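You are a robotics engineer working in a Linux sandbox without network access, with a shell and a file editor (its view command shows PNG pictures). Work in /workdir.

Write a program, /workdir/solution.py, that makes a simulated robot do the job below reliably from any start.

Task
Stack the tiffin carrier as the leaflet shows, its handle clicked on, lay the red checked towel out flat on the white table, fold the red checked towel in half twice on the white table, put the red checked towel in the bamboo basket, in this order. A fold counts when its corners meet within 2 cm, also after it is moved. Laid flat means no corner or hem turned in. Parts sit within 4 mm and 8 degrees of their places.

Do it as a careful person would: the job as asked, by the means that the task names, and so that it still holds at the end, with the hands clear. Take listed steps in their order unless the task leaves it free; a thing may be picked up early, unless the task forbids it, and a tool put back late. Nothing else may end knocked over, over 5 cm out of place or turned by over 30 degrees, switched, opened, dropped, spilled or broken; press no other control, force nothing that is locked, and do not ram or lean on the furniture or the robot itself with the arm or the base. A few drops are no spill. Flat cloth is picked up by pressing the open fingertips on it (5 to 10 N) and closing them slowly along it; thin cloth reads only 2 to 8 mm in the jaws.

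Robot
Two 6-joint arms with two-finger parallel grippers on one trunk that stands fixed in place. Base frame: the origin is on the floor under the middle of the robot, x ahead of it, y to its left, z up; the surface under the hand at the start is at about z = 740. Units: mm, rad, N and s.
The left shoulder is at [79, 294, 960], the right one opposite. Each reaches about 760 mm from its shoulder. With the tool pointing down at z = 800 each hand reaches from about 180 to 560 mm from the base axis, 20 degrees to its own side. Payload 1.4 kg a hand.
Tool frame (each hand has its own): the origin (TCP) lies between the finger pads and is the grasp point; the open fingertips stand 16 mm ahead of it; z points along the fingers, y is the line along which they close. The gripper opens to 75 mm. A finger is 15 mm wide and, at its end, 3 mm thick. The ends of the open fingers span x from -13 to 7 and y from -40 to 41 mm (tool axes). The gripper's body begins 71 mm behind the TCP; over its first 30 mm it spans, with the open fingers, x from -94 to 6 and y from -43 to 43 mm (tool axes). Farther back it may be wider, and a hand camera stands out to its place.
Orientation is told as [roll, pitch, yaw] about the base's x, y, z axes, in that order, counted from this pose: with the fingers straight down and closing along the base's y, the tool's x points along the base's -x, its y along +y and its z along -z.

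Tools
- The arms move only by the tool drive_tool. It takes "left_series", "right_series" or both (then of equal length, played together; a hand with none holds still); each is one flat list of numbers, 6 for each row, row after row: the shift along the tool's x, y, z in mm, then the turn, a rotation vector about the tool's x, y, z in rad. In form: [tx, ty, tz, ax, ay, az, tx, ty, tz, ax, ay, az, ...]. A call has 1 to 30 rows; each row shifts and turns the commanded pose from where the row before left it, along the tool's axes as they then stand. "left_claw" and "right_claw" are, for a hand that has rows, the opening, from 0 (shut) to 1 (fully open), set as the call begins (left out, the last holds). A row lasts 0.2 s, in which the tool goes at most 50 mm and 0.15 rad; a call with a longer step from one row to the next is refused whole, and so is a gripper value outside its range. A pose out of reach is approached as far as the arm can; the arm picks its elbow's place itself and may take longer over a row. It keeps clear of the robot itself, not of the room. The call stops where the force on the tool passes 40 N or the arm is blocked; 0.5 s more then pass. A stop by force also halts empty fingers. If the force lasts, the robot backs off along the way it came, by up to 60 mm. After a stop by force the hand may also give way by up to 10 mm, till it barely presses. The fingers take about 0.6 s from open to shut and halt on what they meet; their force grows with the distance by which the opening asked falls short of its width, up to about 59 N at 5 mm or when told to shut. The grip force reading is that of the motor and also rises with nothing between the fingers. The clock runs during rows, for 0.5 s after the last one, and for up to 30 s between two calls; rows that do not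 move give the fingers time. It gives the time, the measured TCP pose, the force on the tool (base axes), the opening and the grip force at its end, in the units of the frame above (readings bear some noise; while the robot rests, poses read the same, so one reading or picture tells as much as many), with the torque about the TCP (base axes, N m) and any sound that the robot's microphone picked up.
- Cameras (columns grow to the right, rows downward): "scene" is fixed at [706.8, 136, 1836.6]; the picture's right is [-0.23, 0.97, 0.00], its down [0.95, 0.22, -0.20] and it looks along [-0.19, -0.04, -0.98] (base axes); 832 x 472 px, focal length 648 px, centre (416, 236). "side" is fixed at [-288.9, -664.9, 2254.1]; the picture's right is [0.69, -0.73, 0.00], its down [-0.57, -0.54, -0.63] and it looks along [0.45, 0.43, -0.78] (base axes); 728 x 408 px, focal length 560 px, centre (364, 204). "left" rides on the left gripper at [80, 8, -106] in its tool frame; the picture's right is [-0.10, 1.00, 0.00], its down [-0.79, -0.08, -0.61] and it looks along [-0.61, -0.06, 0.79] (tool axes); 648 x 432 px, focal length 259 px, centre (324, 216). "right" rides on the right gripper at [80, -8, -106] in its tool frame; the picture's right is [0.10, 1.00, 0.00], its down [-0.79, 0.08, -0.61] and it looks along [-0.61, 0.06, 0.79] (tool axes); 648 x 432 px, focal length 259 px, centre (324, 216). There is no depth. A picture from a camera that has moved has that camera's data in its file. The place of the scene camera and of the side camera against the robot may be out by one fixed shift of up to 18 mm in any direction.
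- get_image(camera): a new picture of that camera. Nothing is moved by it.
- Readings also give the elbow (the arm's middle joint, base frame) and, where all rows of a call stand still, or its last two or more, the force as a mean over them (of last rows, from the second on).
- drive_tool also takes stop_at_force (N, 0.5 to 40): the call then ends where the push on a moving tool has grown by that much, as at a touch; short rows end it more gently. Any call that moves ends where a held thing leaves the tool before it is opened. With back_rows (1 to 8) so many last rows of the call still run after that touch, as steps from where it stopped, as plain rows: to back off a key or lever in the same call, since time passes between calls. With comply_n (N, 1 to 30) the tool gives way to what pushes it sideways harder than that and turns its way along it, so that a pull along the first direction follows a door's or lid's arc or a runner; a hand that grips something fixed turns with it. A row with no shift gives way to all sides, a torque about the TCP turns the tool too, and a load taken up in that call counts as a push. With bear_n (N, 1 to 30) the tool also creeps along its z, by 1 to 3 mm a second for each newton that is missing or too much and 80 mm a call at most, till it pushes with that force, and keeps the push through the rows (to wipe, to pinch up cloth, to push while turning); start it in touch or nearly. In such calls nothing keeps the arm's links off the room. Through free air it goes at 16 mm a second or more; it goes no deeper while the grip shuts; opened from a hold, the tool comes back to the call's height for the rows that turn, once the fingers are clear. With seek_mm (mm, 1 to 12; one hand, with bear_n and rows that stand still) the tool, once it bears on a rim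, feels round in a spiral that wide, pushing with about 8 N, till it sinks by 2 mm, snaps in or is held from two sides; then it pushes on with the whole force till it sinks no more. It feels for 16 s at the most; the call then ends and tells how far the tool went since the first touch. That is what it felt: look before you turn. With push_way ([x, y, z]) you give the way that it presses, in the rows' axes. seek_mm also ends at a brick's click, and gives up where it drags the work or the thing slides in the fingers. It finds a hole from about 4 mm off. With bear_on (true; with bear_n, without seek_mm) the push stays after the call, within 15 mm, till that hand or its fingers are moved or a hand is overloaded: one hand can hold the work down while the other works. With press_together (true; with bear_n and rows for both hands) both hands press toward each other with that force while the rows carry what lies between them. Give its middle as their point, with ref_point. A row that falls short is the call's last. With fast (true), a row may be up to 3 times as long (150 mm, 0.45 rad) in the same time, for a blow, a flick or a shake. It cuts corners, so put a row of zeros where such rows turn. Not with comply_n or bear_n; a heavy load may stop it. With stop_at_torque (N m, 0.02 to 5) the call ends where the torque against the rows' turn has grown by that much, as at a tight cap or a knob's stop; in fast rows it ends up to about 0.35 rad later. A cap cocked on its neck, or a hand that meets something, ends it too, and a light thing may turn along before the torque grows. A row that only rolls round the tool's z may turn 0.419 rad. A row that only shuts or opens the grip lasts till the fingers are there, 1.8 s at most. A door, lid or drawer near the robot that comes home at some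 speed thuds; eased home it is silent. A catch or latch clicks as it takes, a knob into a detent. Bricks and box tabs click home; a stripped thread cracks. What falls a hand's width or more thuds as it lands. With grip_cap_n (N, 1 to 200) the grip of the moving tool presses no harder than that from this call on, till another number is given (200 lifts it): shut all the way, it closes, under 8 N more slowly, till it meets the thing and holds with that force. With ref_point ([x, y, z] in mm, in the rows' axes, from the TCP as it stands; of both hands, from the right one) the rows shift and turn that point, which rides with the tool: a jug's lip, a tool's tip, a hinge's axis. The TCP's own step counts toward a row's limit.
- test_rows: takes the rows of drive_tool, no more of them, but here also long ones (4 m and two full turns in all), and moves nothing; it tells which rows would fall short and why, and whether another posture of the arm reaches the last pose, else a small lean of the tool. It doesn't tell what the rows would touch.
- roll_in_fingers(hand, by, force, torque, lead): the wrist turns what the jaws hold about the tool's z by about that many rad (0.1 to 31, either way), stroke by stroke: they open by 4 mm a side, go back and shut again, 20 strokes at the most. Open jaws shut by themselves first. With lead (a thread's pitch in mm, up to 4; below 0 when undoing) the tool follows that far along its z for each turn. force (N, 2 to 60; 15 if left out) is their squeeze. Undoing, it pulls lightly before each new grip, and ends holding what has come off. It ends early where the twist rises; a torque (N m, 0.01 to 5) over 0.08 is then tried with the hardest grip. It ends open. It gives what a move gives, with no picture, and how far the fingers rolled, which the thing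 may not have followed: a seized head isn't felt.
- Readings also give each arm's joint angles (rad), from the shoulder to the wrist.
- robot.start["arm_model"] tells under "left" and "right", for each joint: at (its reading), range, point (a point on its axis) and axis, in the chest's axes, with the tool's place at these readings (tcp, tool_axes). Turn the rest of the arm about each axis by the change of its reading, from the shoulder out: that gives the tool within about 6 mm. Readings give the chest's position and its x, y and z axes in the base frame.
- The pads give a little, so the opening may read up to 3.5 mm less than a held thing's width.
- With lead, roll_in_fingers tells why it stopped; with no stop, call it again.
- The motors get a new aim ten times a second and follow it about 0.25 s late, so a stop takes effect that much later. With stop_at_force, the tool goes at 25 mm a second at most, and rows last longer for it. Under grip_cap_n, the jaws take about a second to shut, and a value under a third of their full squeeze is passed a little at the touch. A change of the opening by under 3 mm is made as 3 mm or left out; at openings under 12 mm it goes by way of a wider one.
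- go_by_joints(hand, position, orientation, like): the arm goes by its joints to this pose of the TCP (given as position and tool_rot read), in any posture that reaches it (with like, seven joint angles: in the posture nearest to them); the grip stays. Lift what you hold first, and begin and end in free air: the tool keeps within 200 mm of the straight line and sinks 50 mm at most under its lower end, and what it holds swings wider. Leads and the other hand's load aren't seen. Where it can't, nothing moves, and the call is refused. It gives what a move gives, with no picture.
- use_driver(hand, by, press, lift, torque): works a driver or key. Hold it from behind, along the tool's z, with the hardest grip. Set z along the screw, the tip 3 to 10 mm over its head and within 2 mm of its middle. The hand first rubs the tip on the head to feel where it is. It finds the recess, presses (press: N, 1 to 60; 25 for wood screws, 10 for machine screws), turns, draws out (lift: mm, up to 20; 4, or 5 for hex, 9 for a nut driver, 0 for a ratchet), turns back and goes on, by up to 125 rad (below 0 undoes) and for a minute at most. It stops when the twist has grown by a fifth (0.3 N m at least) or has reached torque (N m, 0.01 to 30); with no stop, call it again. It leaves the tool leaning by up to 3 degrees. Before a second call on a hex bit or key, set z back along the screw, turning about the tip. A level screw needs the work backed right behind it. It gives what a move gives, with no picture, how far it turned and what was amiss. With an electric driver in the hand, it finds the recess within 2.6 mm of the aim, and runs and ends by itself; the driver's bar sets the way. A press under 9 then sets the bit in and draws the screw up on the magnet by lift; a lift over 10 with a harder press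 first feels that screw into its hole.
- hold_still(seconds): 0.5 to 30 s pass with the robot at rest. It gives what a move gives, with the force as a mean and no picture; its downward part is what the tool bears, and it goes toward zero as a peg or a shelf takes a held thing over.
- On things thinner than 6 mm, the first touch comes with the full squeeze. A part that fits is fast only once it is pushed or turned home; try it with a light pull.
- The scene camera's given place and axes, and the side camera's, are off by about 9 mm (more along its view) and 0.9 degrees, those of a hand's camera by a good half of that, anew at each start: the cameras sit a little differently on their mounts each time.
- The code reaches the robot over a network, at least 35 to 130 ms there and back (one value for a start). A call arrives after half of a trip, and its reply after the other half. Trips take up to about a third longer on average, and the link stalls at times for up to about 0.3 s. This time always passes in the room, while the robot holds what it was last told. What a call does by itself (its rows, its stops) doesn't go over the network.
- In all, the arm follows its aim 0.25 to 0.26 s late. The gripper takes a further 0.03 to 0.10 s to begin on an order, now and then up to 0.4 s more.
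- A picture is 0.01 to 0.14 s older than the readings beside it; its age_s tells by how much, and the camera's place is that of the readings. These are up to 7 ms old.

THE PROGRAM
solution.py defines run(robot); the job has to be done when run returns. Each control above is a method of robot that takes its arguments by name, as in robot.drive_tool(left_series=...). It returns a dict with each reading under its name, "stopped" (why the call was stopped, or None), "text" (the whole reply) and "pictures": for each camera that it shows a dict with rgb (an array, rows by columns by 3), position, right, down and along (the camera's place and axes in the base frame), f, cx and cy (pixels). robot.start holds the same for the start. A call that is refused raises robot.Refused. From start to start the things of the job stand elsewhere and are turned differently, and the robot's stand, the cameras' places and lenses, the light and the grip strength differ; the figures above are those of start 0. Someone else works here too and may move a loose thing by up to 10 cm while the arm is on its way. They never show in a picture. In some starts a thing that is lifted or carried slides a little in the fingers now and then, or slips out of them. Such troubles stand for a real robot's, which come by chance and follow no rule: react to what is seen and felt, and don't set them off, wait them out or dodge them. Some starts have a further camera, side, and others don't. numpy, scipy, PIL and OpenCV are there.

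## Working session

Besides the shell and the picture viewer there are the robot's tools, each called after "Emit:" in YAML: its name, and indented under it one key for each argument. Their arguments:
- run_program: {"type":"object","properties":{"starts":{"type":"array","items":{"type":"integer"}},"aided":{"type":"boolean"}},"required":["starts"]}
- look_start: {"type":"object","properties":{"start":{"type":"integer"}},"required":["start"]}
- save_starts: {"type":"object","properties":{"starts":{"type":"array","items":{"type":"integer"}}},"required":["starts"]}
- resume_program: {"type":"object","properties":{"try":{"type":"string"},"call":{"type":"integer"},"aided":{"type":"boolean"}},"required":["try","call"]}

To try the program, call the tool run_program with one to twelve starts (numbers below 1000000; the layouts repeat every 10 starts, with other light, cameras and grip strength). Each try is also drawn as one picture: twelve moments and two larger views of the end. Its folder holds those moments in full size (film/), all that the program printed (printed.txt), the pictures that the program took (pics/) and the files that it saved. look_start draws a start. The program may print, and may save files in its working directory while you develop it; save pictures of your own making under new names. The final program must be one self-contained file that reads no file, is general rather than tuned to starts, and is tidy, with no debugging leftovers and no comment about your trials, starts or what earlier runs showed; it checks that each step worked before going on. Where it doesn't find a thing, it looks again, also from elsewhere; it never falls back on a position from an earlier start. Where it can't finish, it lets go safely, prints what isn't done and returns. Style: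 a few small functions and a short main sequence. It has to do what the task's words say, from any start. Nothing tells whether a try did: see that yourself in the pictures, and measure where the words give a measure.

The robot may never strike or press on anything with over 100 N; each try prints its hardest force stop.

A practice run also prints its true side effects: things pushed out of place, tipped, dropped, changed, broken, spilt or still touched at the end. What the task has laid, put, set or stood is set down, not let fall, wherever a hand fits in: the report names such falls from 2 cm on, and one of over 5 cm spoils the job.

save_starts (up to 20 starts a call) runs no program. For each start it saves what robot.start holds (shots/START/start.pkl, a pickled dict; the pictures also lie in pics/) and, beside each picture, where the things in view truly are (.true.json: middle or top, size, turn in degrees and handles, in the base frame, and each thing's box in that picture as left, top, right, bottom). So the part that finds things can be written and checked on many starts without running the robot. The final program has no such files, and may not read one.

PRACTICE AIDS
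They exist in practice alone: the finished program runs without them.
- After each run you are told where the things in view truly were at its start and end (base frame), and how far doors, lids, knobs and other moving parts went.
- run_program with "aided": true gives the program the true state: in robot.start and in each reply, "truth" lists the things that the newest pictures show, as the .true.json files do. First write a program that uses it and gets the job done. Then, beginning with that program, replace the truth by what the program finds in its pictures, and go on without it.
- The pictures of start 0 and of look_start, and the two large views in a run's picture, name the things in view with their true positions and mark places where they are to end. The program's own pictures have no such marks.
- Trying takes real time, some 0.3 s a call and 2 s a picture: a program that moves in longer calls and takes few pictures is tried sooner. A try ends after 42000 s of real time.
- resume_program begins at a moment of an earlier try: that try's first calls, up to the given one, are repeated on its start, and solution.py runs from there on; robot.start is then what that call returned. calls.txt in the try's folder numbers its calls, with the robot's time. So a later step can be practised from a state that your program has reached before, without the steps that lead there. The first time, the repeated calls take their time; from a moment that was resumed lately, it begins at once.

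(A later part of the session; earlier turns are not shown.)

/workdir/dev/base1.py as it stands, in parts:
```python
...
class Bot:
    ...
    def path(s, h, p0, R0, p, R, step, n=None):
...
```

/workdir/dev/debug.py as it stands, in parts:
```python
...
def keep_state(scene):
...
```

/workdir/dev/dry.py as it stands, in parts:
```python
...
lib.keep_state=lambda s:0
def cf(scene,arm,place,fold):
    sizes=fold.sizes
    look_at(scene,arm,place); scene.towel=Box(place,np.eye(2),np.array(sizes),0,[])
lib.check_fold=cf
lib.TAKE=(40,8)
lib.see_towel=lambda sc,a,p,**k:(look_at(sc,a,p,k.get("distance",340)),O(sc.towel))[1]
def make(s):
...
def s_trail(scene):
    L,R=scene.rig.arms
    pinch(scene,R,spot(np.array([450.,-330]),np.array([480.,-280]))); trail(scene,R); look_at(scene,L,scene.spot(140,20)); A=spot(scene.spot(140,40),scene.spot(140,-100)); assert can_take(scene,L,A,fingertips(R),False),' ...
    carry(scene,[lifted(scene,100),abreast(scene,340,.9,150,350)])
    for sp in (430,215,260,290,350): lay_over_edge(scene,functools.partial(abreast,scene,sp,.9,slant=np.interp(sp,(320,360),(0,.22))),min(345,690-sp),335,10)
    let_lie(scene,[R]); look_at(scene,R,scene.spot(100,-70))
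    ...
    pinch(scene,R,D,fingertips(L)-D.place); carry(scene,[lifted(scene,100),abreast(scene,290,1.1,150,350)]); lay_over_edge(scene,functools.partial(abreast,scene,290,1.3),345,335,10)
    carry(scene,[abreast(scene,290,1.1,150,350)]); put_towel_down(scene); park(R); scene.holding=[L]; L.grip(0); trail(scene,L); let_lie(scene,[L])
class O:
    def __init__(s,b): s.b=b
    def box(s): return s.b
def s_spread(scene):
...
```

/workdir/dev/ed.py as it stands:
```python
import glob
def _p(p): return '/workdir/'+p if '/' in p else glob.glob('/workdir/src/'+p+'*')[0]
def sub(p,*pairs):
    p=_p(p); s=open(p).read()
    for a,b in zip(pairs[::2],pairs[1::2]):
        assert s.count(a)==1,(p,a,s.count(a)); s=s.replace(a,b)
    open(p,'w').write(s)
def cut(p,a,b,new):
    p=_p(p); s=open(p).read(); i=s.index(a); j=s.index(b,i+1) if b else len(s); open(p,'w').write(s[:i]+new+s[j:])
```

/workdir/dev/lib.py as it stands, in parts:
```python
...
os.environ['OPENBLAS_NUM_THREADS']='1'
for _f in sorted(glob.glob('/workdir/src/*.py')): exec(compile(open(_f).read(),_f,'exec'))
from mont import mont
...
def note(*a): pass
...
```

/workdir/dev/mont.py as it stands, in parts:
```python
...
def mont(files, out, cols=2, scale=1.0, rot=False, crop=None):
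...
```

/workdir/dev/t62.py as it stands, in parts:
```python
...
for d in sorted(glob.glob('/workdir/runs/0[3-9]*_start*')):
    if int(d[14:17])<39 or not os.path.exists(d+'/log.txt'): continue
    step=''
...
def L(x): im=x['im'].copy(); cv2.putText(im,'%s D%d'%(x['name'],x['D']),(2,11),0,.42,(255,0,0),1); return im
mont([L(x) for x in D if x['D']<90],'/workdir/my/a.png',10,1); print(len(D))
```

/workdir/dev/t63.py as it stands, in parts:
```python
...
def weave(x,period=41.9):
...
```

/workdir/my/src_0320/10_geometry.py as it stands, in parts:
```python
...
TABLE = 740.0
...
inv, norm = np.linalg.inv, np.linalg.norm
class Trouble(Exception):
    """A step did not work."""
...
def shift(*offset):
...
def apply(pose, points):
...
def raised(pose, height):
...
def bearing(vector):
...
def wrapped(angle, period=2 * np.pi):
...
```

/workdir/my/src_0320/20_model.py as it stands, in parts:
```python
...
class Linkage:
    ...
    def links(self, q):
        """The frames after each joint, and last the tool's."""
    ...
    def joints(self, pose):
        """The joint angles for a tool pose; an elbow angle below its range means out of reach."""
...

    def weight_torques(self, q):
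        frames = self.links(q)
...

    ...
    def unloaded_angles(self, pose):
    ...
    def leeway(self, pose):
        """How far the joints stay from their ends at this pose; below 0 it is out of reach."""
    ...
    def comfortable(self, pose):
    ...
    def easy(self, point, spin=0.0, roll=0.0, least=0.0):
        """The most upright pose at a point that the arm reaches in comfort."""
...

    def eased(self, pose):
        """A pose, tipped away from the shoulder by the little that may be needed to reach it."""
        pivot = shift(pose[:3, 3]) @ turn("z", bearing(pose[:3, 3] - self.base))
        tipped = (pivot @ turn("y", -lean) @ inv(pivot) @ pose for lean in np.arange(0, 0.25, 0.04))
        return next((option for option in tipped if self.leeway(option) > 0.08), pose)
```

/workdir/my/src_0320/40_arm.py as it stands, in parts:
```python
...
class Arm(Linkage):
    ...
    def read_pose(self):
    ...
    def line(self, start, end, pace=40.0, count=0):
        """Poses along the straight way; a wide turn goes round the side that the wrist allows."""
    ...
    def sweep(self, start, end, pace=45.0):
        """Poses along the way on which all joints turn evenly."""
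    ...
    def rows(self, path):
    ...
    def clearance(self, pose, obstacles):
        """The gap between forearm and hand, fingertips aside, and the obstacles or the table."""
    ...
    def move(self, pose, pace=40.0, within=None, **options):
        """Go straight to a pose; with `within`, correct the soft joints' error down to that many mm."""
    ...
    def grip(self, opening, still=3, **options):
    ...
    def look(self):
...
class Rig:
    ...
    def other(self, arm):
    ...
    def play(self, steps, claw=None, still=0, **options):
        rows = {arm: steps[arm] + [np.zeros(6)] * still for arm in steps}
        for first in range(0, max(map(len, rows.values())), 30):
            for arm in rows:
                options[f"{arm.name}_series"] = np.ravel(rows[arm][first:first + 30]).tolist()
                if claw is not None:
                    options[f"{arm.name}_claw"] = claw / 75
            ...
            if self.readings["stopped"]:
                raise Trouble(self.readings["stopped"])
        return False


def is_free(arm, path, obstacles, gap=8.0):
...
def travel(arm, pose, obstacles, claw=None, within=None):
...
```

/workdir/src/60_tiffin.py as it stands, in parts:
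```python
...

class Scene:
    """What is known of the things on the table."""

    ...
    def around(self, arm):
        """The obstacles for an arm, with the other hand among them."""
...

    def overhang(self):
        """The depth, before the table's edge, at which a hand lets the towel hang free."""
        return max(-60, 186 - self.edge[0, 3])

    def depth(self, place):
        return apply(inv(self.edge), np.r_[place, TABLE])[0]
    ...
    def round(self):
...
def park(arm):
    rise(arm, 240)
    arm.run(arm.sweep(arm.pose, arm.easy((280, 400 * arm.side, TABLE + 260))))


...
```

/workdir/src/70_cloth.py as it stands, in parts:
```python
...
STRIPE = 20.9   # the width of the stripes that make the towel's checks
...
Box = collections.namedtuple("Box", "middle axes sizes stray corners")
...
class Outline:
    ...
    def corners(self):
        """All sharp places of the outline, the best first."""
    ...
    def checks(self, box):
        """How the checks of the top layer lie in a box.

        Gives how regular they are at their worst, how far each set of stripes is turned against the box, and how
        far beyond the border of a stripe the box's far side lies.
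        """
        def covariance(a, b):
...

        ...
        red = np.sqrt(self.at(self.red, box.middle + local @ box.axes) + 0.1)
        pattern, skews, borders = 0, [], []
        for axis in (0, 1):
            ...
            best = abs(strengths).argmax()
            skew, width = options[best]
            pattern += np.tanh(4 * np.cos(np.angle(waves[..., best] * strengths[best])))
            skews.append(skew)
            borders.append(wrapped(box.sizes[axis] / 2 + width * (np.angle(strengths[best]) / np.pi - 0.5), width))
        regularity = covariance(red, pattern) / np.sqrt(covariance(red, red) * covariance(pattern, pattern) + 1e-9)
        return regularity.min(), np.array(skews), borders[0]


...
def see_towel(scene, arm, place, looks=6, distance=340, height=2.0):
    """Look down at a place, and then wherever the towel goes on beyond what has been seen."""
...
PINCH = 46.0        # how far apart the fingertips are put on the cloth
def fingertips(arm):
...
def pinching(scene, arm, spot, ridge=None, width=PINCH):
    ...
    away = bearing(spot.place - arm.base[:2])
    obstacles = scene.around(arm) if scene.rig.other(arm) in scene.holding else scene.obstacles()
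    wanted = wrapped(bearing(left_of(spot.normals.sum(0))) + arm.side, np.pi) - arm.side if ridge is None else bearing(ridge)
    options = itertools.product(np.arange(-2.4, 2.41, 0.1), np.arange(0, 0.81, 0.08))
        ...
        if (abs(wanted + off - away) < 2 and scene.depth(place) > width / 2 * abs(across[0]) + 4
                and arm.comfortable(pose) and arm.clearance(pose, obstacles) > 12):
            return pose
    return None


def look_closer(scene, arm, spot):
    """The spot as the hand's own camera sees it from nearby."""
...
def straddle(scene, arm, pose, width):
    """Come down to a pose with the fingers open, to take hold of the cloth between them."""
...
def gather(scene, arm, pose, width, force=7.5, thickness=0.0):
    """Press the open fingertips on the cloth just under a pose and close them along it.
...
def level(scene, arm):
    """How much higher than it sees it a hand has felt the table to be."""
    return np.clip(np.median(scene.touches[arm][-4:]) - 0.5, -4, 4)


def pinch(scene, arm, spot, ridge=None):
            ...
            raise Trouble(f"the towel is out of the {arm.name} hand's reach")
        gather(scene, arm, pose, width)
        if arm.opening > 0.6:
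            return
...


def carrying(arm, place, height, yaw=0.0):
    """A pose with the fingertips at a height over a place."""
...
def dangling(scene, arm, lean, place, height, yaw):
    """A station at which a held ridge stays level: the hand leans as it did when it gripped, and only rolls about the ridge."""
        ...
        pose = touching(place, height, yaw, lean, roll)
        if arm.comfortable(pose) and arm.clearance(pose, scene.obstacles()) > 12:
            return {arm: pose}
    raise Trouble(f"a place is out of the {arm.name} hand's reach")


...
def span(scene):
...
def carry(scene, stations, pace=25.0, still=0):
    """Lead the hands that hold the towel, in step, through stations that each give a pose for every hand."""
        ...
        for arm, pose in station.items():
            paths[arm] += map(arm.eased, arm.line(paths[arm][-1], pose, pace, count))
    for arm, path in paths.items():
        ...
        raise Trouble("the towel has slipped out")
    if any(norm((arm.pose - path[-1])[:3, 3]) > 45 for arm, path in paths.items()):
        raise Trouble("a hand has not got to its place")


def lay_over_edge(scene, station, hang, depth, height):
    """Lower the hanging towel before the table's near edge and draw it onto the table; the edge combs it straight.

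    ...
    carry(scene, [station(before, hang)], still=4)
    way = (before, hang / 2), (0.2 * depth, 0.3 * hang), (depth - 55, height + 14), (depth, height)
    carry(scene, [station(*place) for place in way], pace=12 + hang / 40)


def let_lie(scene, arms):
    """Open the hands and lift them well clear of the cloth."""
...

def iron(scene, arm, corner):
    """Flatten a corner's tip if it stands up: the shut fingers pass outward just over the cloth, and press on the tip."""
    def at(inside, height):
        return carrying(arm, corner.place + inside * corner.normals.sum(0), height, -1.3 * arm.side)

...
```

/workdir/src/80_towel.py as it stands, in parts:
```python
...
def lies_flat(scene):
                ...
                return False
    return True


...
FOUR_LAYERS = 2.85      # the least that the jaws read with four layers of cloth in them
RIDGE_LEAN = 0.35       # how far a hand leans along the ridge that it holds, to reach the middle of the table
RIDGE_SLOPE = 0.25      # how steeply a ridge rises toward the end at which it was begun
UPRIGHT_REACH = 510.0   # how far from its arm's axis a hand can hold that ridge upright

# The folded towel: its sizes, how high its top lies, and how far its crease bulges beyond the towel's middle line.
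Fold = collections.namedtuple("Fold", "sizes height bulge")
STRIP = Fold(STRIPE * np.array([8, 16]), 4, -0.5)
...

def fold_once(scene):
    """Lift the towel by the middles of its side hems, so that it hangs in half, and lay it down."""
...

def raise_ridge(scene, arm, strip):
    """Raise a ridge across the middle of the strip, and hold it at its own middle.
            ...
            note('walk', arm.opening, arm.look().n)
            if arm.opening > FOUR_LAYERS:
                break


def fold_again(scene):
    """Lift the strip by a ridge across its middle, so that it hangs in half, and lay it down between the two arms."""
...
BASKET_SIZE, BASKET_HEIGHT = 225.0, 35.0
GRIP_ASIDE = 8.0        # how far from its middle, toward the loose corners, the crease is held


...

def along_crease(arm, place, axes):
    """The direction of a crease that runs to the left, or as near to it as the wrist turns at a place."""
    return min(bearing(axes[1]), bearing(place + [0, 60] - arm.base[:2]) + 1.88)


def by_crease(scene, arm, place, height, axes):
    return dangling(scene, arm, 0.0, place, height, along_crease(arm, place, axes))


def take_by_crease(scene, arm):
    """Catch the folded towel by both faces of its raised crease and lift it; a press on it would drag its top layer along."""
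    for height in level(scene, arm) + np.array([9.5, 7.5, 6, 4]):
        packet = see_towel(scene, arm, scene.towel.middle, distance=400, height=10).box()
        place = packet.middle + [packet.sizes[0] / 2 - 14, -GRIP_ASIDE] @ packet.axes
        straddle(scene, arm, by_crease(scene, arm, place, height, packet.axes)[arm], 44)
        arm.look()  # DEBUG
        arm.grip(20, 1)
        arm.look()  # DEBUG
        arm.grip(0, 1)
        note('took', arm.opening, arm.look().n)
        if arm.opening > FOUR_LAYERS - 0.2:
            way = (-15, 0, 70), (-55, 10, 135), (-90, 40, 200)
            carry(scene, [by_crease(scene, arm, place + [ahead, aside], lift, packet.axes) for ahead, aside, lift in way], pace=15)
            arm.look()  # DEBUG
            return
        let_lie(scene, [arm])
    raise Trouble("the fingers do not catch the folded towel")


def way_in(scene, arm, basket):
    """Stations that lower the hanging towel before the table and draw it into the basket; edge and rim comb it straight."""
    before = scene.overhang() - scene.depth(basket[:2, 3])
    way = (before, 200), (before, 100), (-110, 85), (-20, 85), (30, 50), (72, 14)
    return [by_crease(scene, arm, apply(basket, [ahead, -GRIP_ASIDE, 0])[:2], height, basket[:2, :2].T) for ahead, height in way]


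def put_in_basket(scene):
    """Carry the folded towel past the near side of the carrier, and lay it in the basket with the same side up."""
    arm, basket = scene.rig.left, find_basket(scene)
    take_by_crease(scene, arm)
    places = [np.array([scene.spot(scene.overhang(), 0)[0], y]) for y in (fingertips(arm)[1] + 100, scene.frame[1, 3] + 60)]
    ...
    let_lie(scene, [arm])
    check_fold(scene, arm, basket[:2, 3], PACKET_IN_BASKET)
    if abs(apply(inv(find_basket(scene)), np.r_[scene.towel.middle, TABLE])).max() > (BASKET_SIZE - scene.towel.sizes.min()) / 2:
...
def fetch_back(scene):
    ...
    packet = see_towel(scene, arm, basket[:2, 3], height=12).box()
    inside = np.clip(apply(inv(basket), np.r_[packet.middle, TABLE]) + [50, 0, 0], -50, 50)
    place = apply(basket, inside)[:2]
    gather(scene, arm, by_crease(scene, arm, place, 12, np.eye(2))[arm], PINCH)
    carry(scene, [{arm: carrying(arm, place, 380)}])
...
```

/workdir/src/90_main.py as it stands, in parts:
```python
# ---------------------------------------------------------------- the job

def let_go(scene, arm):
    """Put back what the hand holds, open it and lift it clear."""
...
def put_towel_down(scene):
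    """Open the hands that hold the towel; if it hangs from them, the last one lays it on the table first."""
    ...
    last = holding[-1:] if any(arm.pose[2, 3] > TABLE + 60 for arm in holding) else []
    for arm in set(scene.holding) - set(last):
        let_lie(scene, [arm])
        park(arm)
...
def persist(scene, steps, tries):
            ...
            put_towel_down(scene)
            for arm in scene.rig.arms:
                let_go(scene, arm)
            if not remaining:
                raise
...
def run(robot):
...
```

View /workdir/my/a.png

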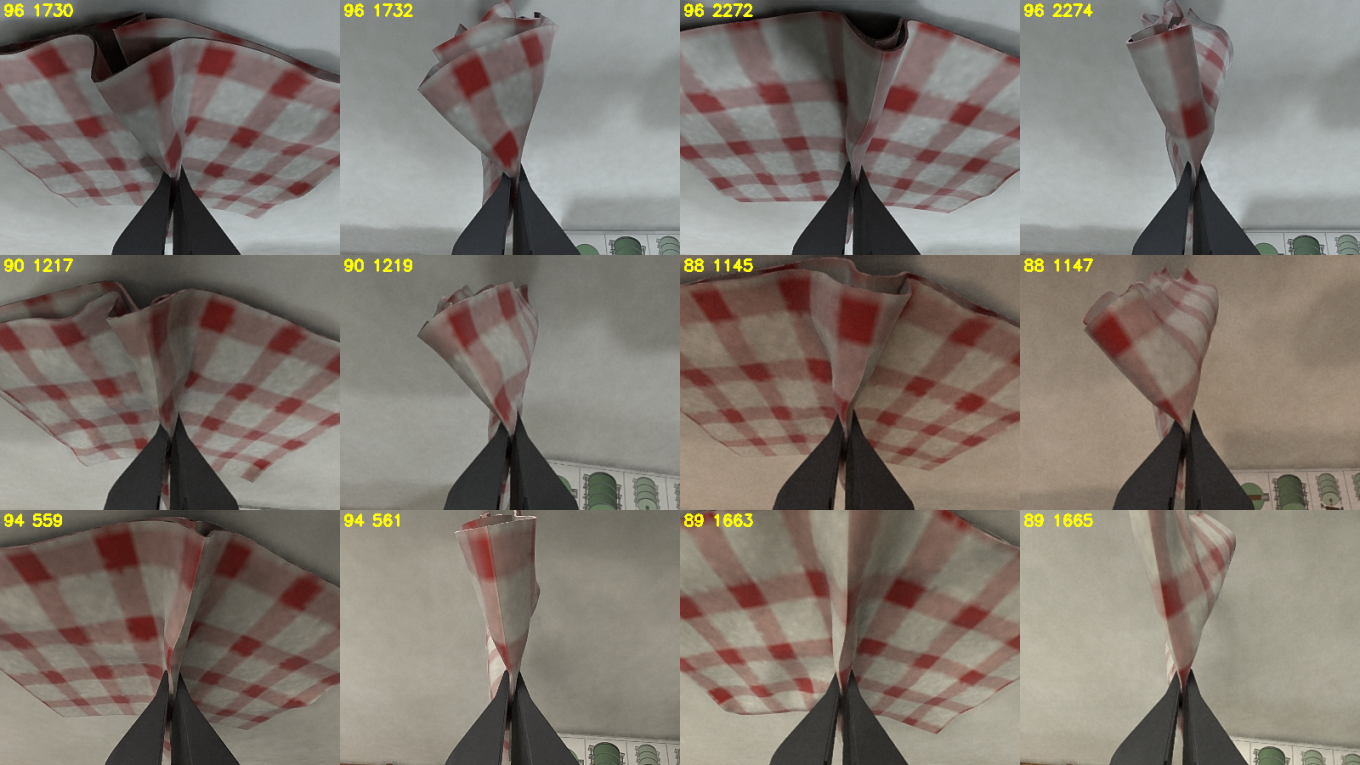

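```bash
cd /workdir/dev
sed -i 's/int(d\[14:17\])<39/int(d[14:17])<int(sys.argv[1])/' t62.py; python3 t62.py 62; cat > t64.py <<'E'
exec(open('t63.py').read().split('ims=[]')[0].replace("x['D']<90","1"))
out=[]
for x in D:
    lo,al,info=weave(x); mid,axes,s,_=x['box']
    a,p,ph=info[0]; e=wrapped(ph+2*np.pi/p*s[0]/2)*p/2/np.pi; par=e>0; e-=np.sign(e)*p/4
    C=x['C'][:,:2]@axes.T
    t='%s D%d (%d,%d,%d) %d,%d e%.1f c%d a%d,%d'%(x['name'],x['D3'],*np.ptp(C,axis=0),np.ptp(x['C'][:,2]),*s,e,lo*100,round(info[0][0]*100),round(info[1][0]*100))
    im=np.vstack([np.full((28,160,3),255,np.uint8),x['im']]); w=t.split()
    cv2.putText(im,' '.join(w[:3]),(2,11),0,.38,(255,0,0),1); cv2.putText(im,' '.join(w[3:]),(2,24),0,.38,(0,0,0),1)
    out.append((x['name'][-1],par,x['D3'],t,im))
out.sort(key=lambda o:o[:3])
for o in out: print(int(o[1]),o[3])
mont([o[4] for o in out],'/workdir/my/a.png',10,1)
E
python3 t64.py | pr -2 -t -w 120
```

```text
46
0 66:94f D10 (8,4,6) 169,162 e5.6 c81 a3,2		    1 66:90f D26 (21,15,11) 178,163 e-2.3 c79 a6,3
0 64:80f D11 (9,7,7) 166,165 e3.3 c66 a4,0		    1 64:75f D43 (30,22,25) 183,165 e-5.9 c77 a-2,1
0 66:88f D12 (11,2,7) 169,163 e8.1 c80 a2,1		    1 66:96f D65 (64,12,6) 167,164 e-1.9 c80 a0,0
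0 63:65f D14 (11,4,9) 168,162 e4.2 c81 a2,2		    1 66:88f D184 (83,180,8) 170,159 e6.5 c57 a1,12
0 64:79f D14 (13,6,3) 170,162 e5.2 c80 a2,1		    0 64:79p D9 (7,3,4) 170,162 e5.2 c81 a0,2
0 62:65f D15 (15,8,9) 168,163 e4.7 c80 a2,0		    0 66:94p D10 (6,5,8) 168,161 e4.9 c80 a-1,1
0 65:65f D19 (16,9,9) 167,164 e4.9 c80 a1,1		    0 63:65p D12 (8,3,9) 169,164 e4.6 c80 a0,1
0 66:97f D21 (18,9,4) 168,167 e5.8 c81 a1,0		    0 66:97p D13 (11,8,6) 168,165 e5.4 c80 a1,2
0 66:90f D22 (12,7,22) 167,167 e3.2 c81 a5,2		    0 65:65p D14 (10,8,10) 170,166 e4.6 c79 a0,1
0 64:87f D23 (19,13,9) 172,169 e6.9 c81 a2,0		    0 64:87p D17 (9,10,11) 167,165 e4.4 c79 a-2,-2
0 64:81f D23 (19,11,13) 178,169 e3.5 c79 a7,3		    0 66:90p D24 (12,6,22) 170,164 e4.8 c80 a5,5
0 66:88f D32 (15,29,7) 166,157 e6.0 c77 a1,4		    0 64:80p D69 (68,5,18) 163,163 e6.3 c62 a1,-4
0 66:90f D96 (77,85,7) 174,158 e8.4 c73 a-5,-5		    1 66:95p D8 (7,3,5) 167,163 e0.8 c74 a3,2
0 66:96f D97 (95,15,1) 167,164 e7.9 c76 a-4,1		    1 66:91p D9 (7,5,7) 172,166 e-1.8 c75 a0,0
1 66:89f D10 (8,6,5) 175,167 e0.6 c77 a2,1		    1 66:89p D9 (5,5,6) 171,166 e-2.1 c80 a1,2
1 66:89f D11 (8,1,8) 175,168 e1.1 c77 a3,-1		    1 66:96p D9 (5,3,9) 168,164 e-3.5 c79 a0,1
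1 66:91f D11 (11,3,6) 176,167 e-0.3 c78 a4,1		    1 66:89p D10 (6,5,8) 171,167 e-1.8 c80 a1,3
1 66:95f D12 (11,6,5) 175,166 e0.7 c78 a1,3		    1 66:92p D14 (3,3,14) 169,163 e-1.1 c77 a0,2
1 66:92f D12 (5,5,11) 174,167 e0.6 c78 a3,0		    1 66:88p D20 (8,0,19) 171,163 e-1.9 c78 a2,4
1 66:96f D20 (9,18,4) 168,167 e-3.3 c80 a3,4		    1 62:65p D28 (19,19,8) 175,168 e0.6 c77 a3,5
1 66:96f D21 (17,10,9) 169,168 e-2.5 c81 a2,1		    1 64:81p D51 (28,41,13) 168,165 e7.6 c68 a10,10
1 66:88f D22 (20,8,15) 170,167 e1.2 c78 a-2,1		    1 64:75p D56 (48,32,11) 189,168 e-4.4 c64 a13,15
1 66:89f D23 (20,9,5) 168,169 e-4.5 c79 a3,0		    1 66:96p D58 (26,52,1) 168,147 e0.1 c69 a6,3
```

View /workdir/my/a.png

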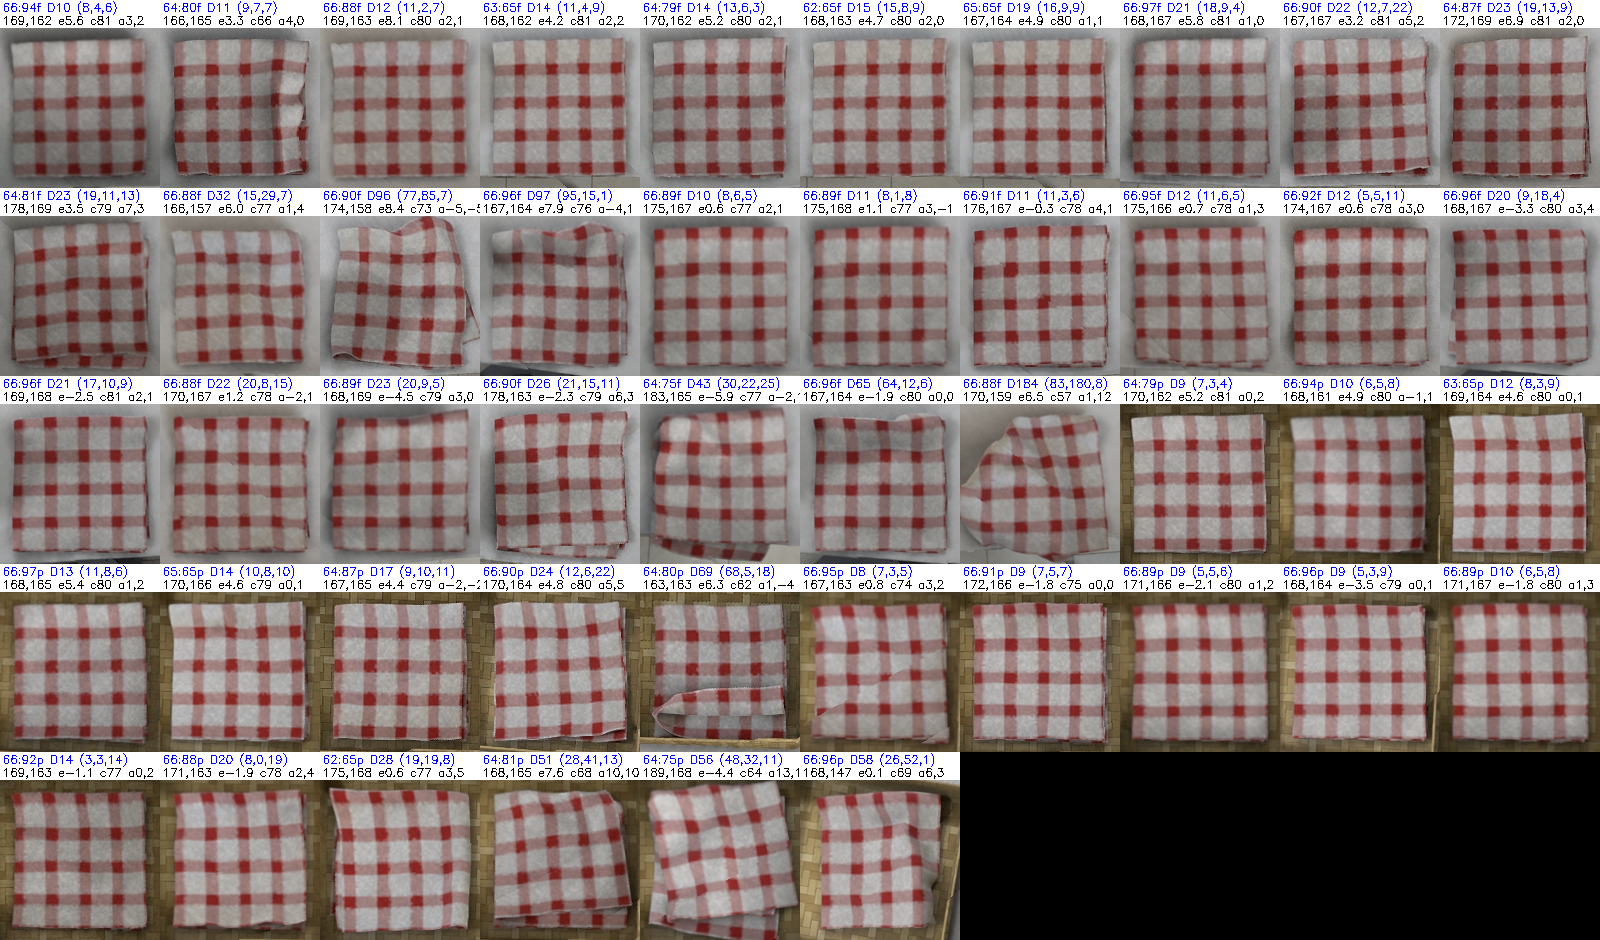

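```bash
cd /workdir/dev; grep -n "park(" ../src/*.py | wc -l; cat > e.py <<'E'
from ed import *
import re,glob
sub('20_model','''    def eased(self, pose):
        """A pose, tipped away from the shoulder by the little that may be needed to reach it."""''','''    def eased(self, pose, elbow=0.0):
        """A pose, tipped away from the shoulder by the little that may be needed to reach it with the elbow bent so far."""''',
'if self.leeway(option) > 0.08), pose)','if self.leeway(option) > 0.08 and self.unloaded_angles(option)[2] > elbow), pose)',
'''    def weight_torques''','''    def spine(self, pose):
        """Points along the middle of forearm, wrist and gripper."""
        at = self.links(self.joints(pose))[:, :3, 3]
        return np.vstack([np.linspace(at[2], at[3], 6), np.linspace(at[4], apply(pose, [-44, 0, -80]), 3)])

    def weight_torques''')
sub('40_arm','''        for first in range(0, max(map(len, rows.values())), 30):
            for arm in rows:
''','''        for first in range(0, max(map(len, rows.values())), 30):
            aims = {arm: functools.reduce(np.matmul, map(step_pose, rows[arm][first:first + 30]), arm.read_pose()) for arm in rows}
            for arm in rows:
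''','''                raise Trouble(self.readings["stopped"])
''','''                raise Trouble(self.readings["stopped"])
            if any(norm((arm.read_pose() - aim)[:3, 3]) > 45 for arm, aim in aims.items()):
                raise Trouble("a hand has not got to its place")
''')
for f in glob.glob('/workdir/src/*.py')+['/workdir/dev/dry.py']:
    s=open(f).read(); open(f,'w').write(re.sub(r'\bpark\(','park(scene, ',s))
sub('60_tiffin','''    arm.run(arm.sweep(arm.pose, arm.easy((280, 400 * arm.side, TABLE + 260))))
''','''    path = arm.sweep(arm.pose, arm.easy((280, 400 * arm.side, TABLE + 260)))
    if scene.frame is None or is_free(arm, path, scene.obstacles()):
        arm.run(path)
    else:
        travel(arm, path[-1], scene.obstacles())
''','''    def overhang(self):
        """The depth, before the table's edge, at which a hand lets the towel hang free."""
        return max(-60, 186 - self.edge[0, 3])
''','''    def overhang(self):
        """The depth, before the table's edge, at which the towel hangs free; from one hand it hangs wider."""
        wanted, nearest = (-100, NEAREST - 45) if len(self.holding) == 1 else (-60, NEAREST)
        return max(wanted, nearest - self.edge[0, 3])
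''','''class Scene:''','''NEAREST = 186.0     # how near to the robot an upright hand may come


class Scene:''')
sub('70_cloth','''    obstacles = scene.around(arm) if scene.rig.other(arm) in scene.holding else scene.obstacles()
''','''    others = [other.spine(other.pose) for other in scene.holding if other is not arm]
    obstacles = scene.around(arm) if others else scene.obstacles()
''','''                and arm.comfortable(pose) and arm.clearance(pose, obstacles) > 12):
            return pose
''','''                and arm.comfortable(pose) and arm.clearance(pose, obstacles) > 12
                and all(cdist(arm.spine(pose), other).min() > 152 for other in others)):
            return pose
''','gather(scene, arm, pose, width)\n        if','gather(scene, arm, raised(pose, level(scene, arm)), width)\n        if',
'np.median(scene.touches[arm][-4:]) - 0.5, -4, 4)','np.percentile(scene.touches[arm][-4:], 40) - 0.5, -4, 6) if len(scene.touches[arm]) > 1 else 0.0',
'''        if arm.comfortable(pose) and arm.clearance(pose, scene.obstacles()) > 12:
            return {arm: pose}''','''        if place[0] + 100 * roll > NEAREST - 8 and arm.comfortable(pose) and arm.clearance(pose, scene.obstacles()) > 12:
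            return {arm: pose}''',
'paths[arm] += map(arm.eased, arm.line(paths[arm][-1], pose, pace, count))','paths[arm] += [arm.eased(step, 0.62) for step in arm.line(paths[arm][-1], pose, pace, count)]',
'''    if any(norm((arm.pose - path[-1])[:3, 3]) > 45 for arm, path in paths.items()):
        raise Trouble("a hand has not got to its place")
''','',
'(before, hang / 2), (0.2','(before, hang * (0.4 if len(scene.holding) == 1 else 0.5)), (0.2',
'def iron(scene, arm, corner):','def iron(scene, arm, corner, thickness=0.0):',
'corner.normals.sum(0), height, -1.3','corner.normals.sum(0), height + thickness + level(scene, arm), -1.3',
'''        """How the checks of the top layer lie in a box.

        Gives how regular they are at their worst, how far each set of stripes is turned against the box, and how
        far beyond the border of a stripe the box's far side lies.
        """''','''        """How regular the checks in a box are at their worst, and how far each set of stripes is turned against the box."""''',
'pattern, skews, borders = 0, [], []','pattern, skews = 0, []','            skew, width = options[best]\n','',
'''skews.append(skew)
            borders.append(wrapped(box.sizes[axis] / 2 + width * (np.angle(strengths[best]) / np.pi - 0.5), width))''','skews.append(options[best][0])',
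'np.array(skews), borders[0]','np.array(skews)')
cut('80_towel','\n# The folded towel: its','def fold_once','''

def check_fold(scene, arm, place, stripes, height):
    """Look whether the folded towel's corners meet: it is a clean rectangle of so many stripes, and its top lies smooth and square."""
    outline = see_towel(scene, arm, place, height=height)
    scene.towel = box = outline.box()
    note('FOLD', box.middle, box.sizes, height, box.stray, box.sizes.min() > 100 and [100 * x for x in outline.checks(box)])
    keep_state(scene)  # DEBUG
    if abs(box.sizes - STRIPE * np.array(stripes) - [2.5, -0.5]).max() < 7.5 and box.stray < 25:
        regularity, skews = outline.checks(box)
        if regularity > 0.68 and abs(skews - [0.01, 0.005]).max() < 0.036:
            return
    raise Trouble("the towel's corners do not meet")


''')
sub('80_towel','STRIP)','(8, 16), 4)','PACKET_IN_BASKET)','(8, 8), 12)')
cut('80_towel','def along_crease','def way_in','')
cut('80_towel','def fold_again','# -------','''def along_crease(arm, place, axes):
    """The direction of a crease that runs to the left, or as near to it as the wrist turns at a place."""
    return min(bearing(axes[1]), bearing(place + [0, 60] - arm.base[:2]) + 1.88)


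def by_crease(scene, arm, place, height, axes):
    return dangling(scene, arm, 0.0, place, height, along_crease(arm, place, axes))


def catch_crease(scene, arm, near):
    """Catch the folded towel by both faces of its raised crease; a press on it would drag its top layer along.

    Gives the place of the grip and the towel's axes.
    """
    for height in level(scene, arm) + np.array([9.5, 7.5, 6, 4]):
        packet = see_towel(scene, arm, near, distance=400, height=10).box()
        place = packet.middle + [packet.sizes[0] / 2 - 14, -GRIP_ASIDE] @ packet.axes
        straddle(scene, arm, by_crease(scene, arm, place, height, packet.axes)[arm], 44)
        arm.look()  # DEBUG
        arm.grip(20, 1)
        arm.grip(0, 1)
        note('took', arm.opening, arm.look().n)
        if arm.opening > FOUR_LAYERS - 0.2:
            return place, packet.axes
        let_lie(scene, [arm])
    raise Trouble("the fingers do not catch the folded towel")


def fold_again(scene):
    """Lift the strip by a ridge across its middle, so that it hangs in half, and lay it down between the two arms.

    A short pull at the new crease then takes the slack out of its layers.
    """
    arm, strip = scene.rig.right, scene.towel
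    hang, (ahead, across) = strip.sizes[1] / 2 + 21, scene.spot(130, 0) - arm.base[:2]
    aside = min(np.sqrt(UPRIGHT_REACH ** 2 - ahead ** 2) - across, 110)
    station = functools.partial(dangling, scene, arm, RIDGE_LEAN - RIDGE_SLOPE)
    raise_ridge(scene, arm, strip)
    carry(scene, [station(strip.middle, hang, bearing(strip.axes[0]))], pace=15, still=1)
    arm.look()  # DEBUG
    lay_over_edge(scene, lambda depth, height: station(scene.spot(depth, aside), height, np.pi / 2), hang, hang - 58, 10)
    let_lie(scene, [arm])
    note('LANDED')
    place, axes = catch_crease(scene, arm, scene.spot(70, aside))
    carry(scene, [by_crease(scene, arm, place + 26 * axes[0], 14, axes)], pace=8)
    let_lie(scene, [arm])
    note('LANDED')
    iron(scene, arm, see_towel(scene, arm, scene.spot(90, aside), height=8).box().corners[1], thickness=8)
    park(scene, arm)
    check_fold(scene, scene.rig.left, scene.spot(110, aside), (8, 8), 8)


''')
sub('80_towel','''GRIP_ASIDE = 8.0        # how far from its middle, toward the loose corners, the crease is held
''','','''can hold that ridge upright
''','''can hold that ridge upright
GRIP_ASIDE = 8.0        # how far from its middle, toward the loose corners, the last crease is held
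''','''    take_by_crease(scene, arm)
    places = [np.array([scene.spot(scene.overhang(), 0)[0], y]) for y in (fingertips(arm)[1] + 100, scene.frame[1, 3] + 60)]
''','''    grip, axes = catch_crease(scene, arm, scene.towel.middle)
    way = (-15, 0, 70), (-55, 10, 135), (-90, 40, 200)
    carry(scene, [by_crease(scene, arm, grip + [ahead, aside], lift, axes) for ahead, aside, lift in way], pace=15)
    arm.look()  # DEBUG
    places = [np.array([max(scene.spot(-60, 0)[0], NEAREST), y]) for y in (grip[1] + 140, scene.frame[1, 3] + 60)]
''','''            if arm.opening > FOUR_LAYERS:
                break
''','''            if arm.opening > FOUR_LAYERS:
                break
        else:
            raise Trouble("the fingers do not catch both layers of the towel")
''','by_crease(scene, arm, place, 12, np.eye(2))[arm], PINCH)','carrying(arm, place, 12 + level(scene, arm), bearing(place - arm.base[:2])), 60, 9.5)',
'+ [50, 0, 0], -50, 50)','+ [40, 25, 0], -45, 45)')
cut('80_towel','''    for arm in scene.rig.arms:
        park(scene, scene.rig.other(arm))
        for spot in box''','''    return True''','''    for arm, indices in zip(scene.rig.arms, ((0, 2), (1, 3))):
        park(scene, scene.rig.other(arm))
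        for index in indices:
            iron(scene, arm, look_closer(scene, arm, box.corners[index]))
            box.corners[index] = look_closer(scene, arm, box.corners[index])
            if box.corners[index].quality == 0:
                return False
''')
sub('90_main','''    for arm in set(scene.holding) - set(last):
''','''    if scene.holding and span(scene) < 300:
        scene.rig.right.move(scene.rig.right.eased(shift(0, span(scene) - 300, 10) @ scene.rig.right.pose), pace=15)
    for arm in set(scene.holding) - set(last):
''','''            put_towel_down(scene)
            for arm in scene.rig.arms:
                let_go(scene, arm)
''','''            for clear_up in [put_towel_down] * 2 + [functools.partial(let_go, arm=arm) for arm in scene.rig.arms]:
                with contextlib.suppress(Trouble, scene.rig.robot.Refused):
                    clear_up(scene)
            scene.holding = []
''')
sub('dev/dry.py','''def cf(scene,arm,place,fold):
    sizes=fold.sizes
''','''def cf(scene,arm,place,st,h):
    sizes=STRIPE*np.array(st)
''','O(sc.towel))[1]','O(Box(p,np.eye(2),np.array([170,165.]),0,[0,spot(p-83,p)])))[1]')
E
python3 e.py; python3 dry.py
```

```text
13
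20 330.0 [387. 261.] 178 254 375 441 478 511
21 330.0 [420. 300.] 177 252 373 440 477 510
22 330.0 [428. 251.] 178 254 376 442 478 510
13 330.0 [406. 300.] 177 252 373 440 476 509
24 280.0 [370. 300.] 176 251 371 436 471 504
25 330.0 [439. 398.] 177 251 371 438 475 505
16 230.0 [326. 352.] 177 251 369 fold_again: a place is out of the right hand's reach [('fold_again', 294), ('lay_over_edge', 280), ('<lambda>', 294), ('dangling', 239)] 434 467
27 330.0 [398. 264.] 178 254 375 441 476 509
28 330.0 [420. 350.] 177 252 372 439 476 509
29 330.0 [420. 250.] 178 254 375 441 476 509
```

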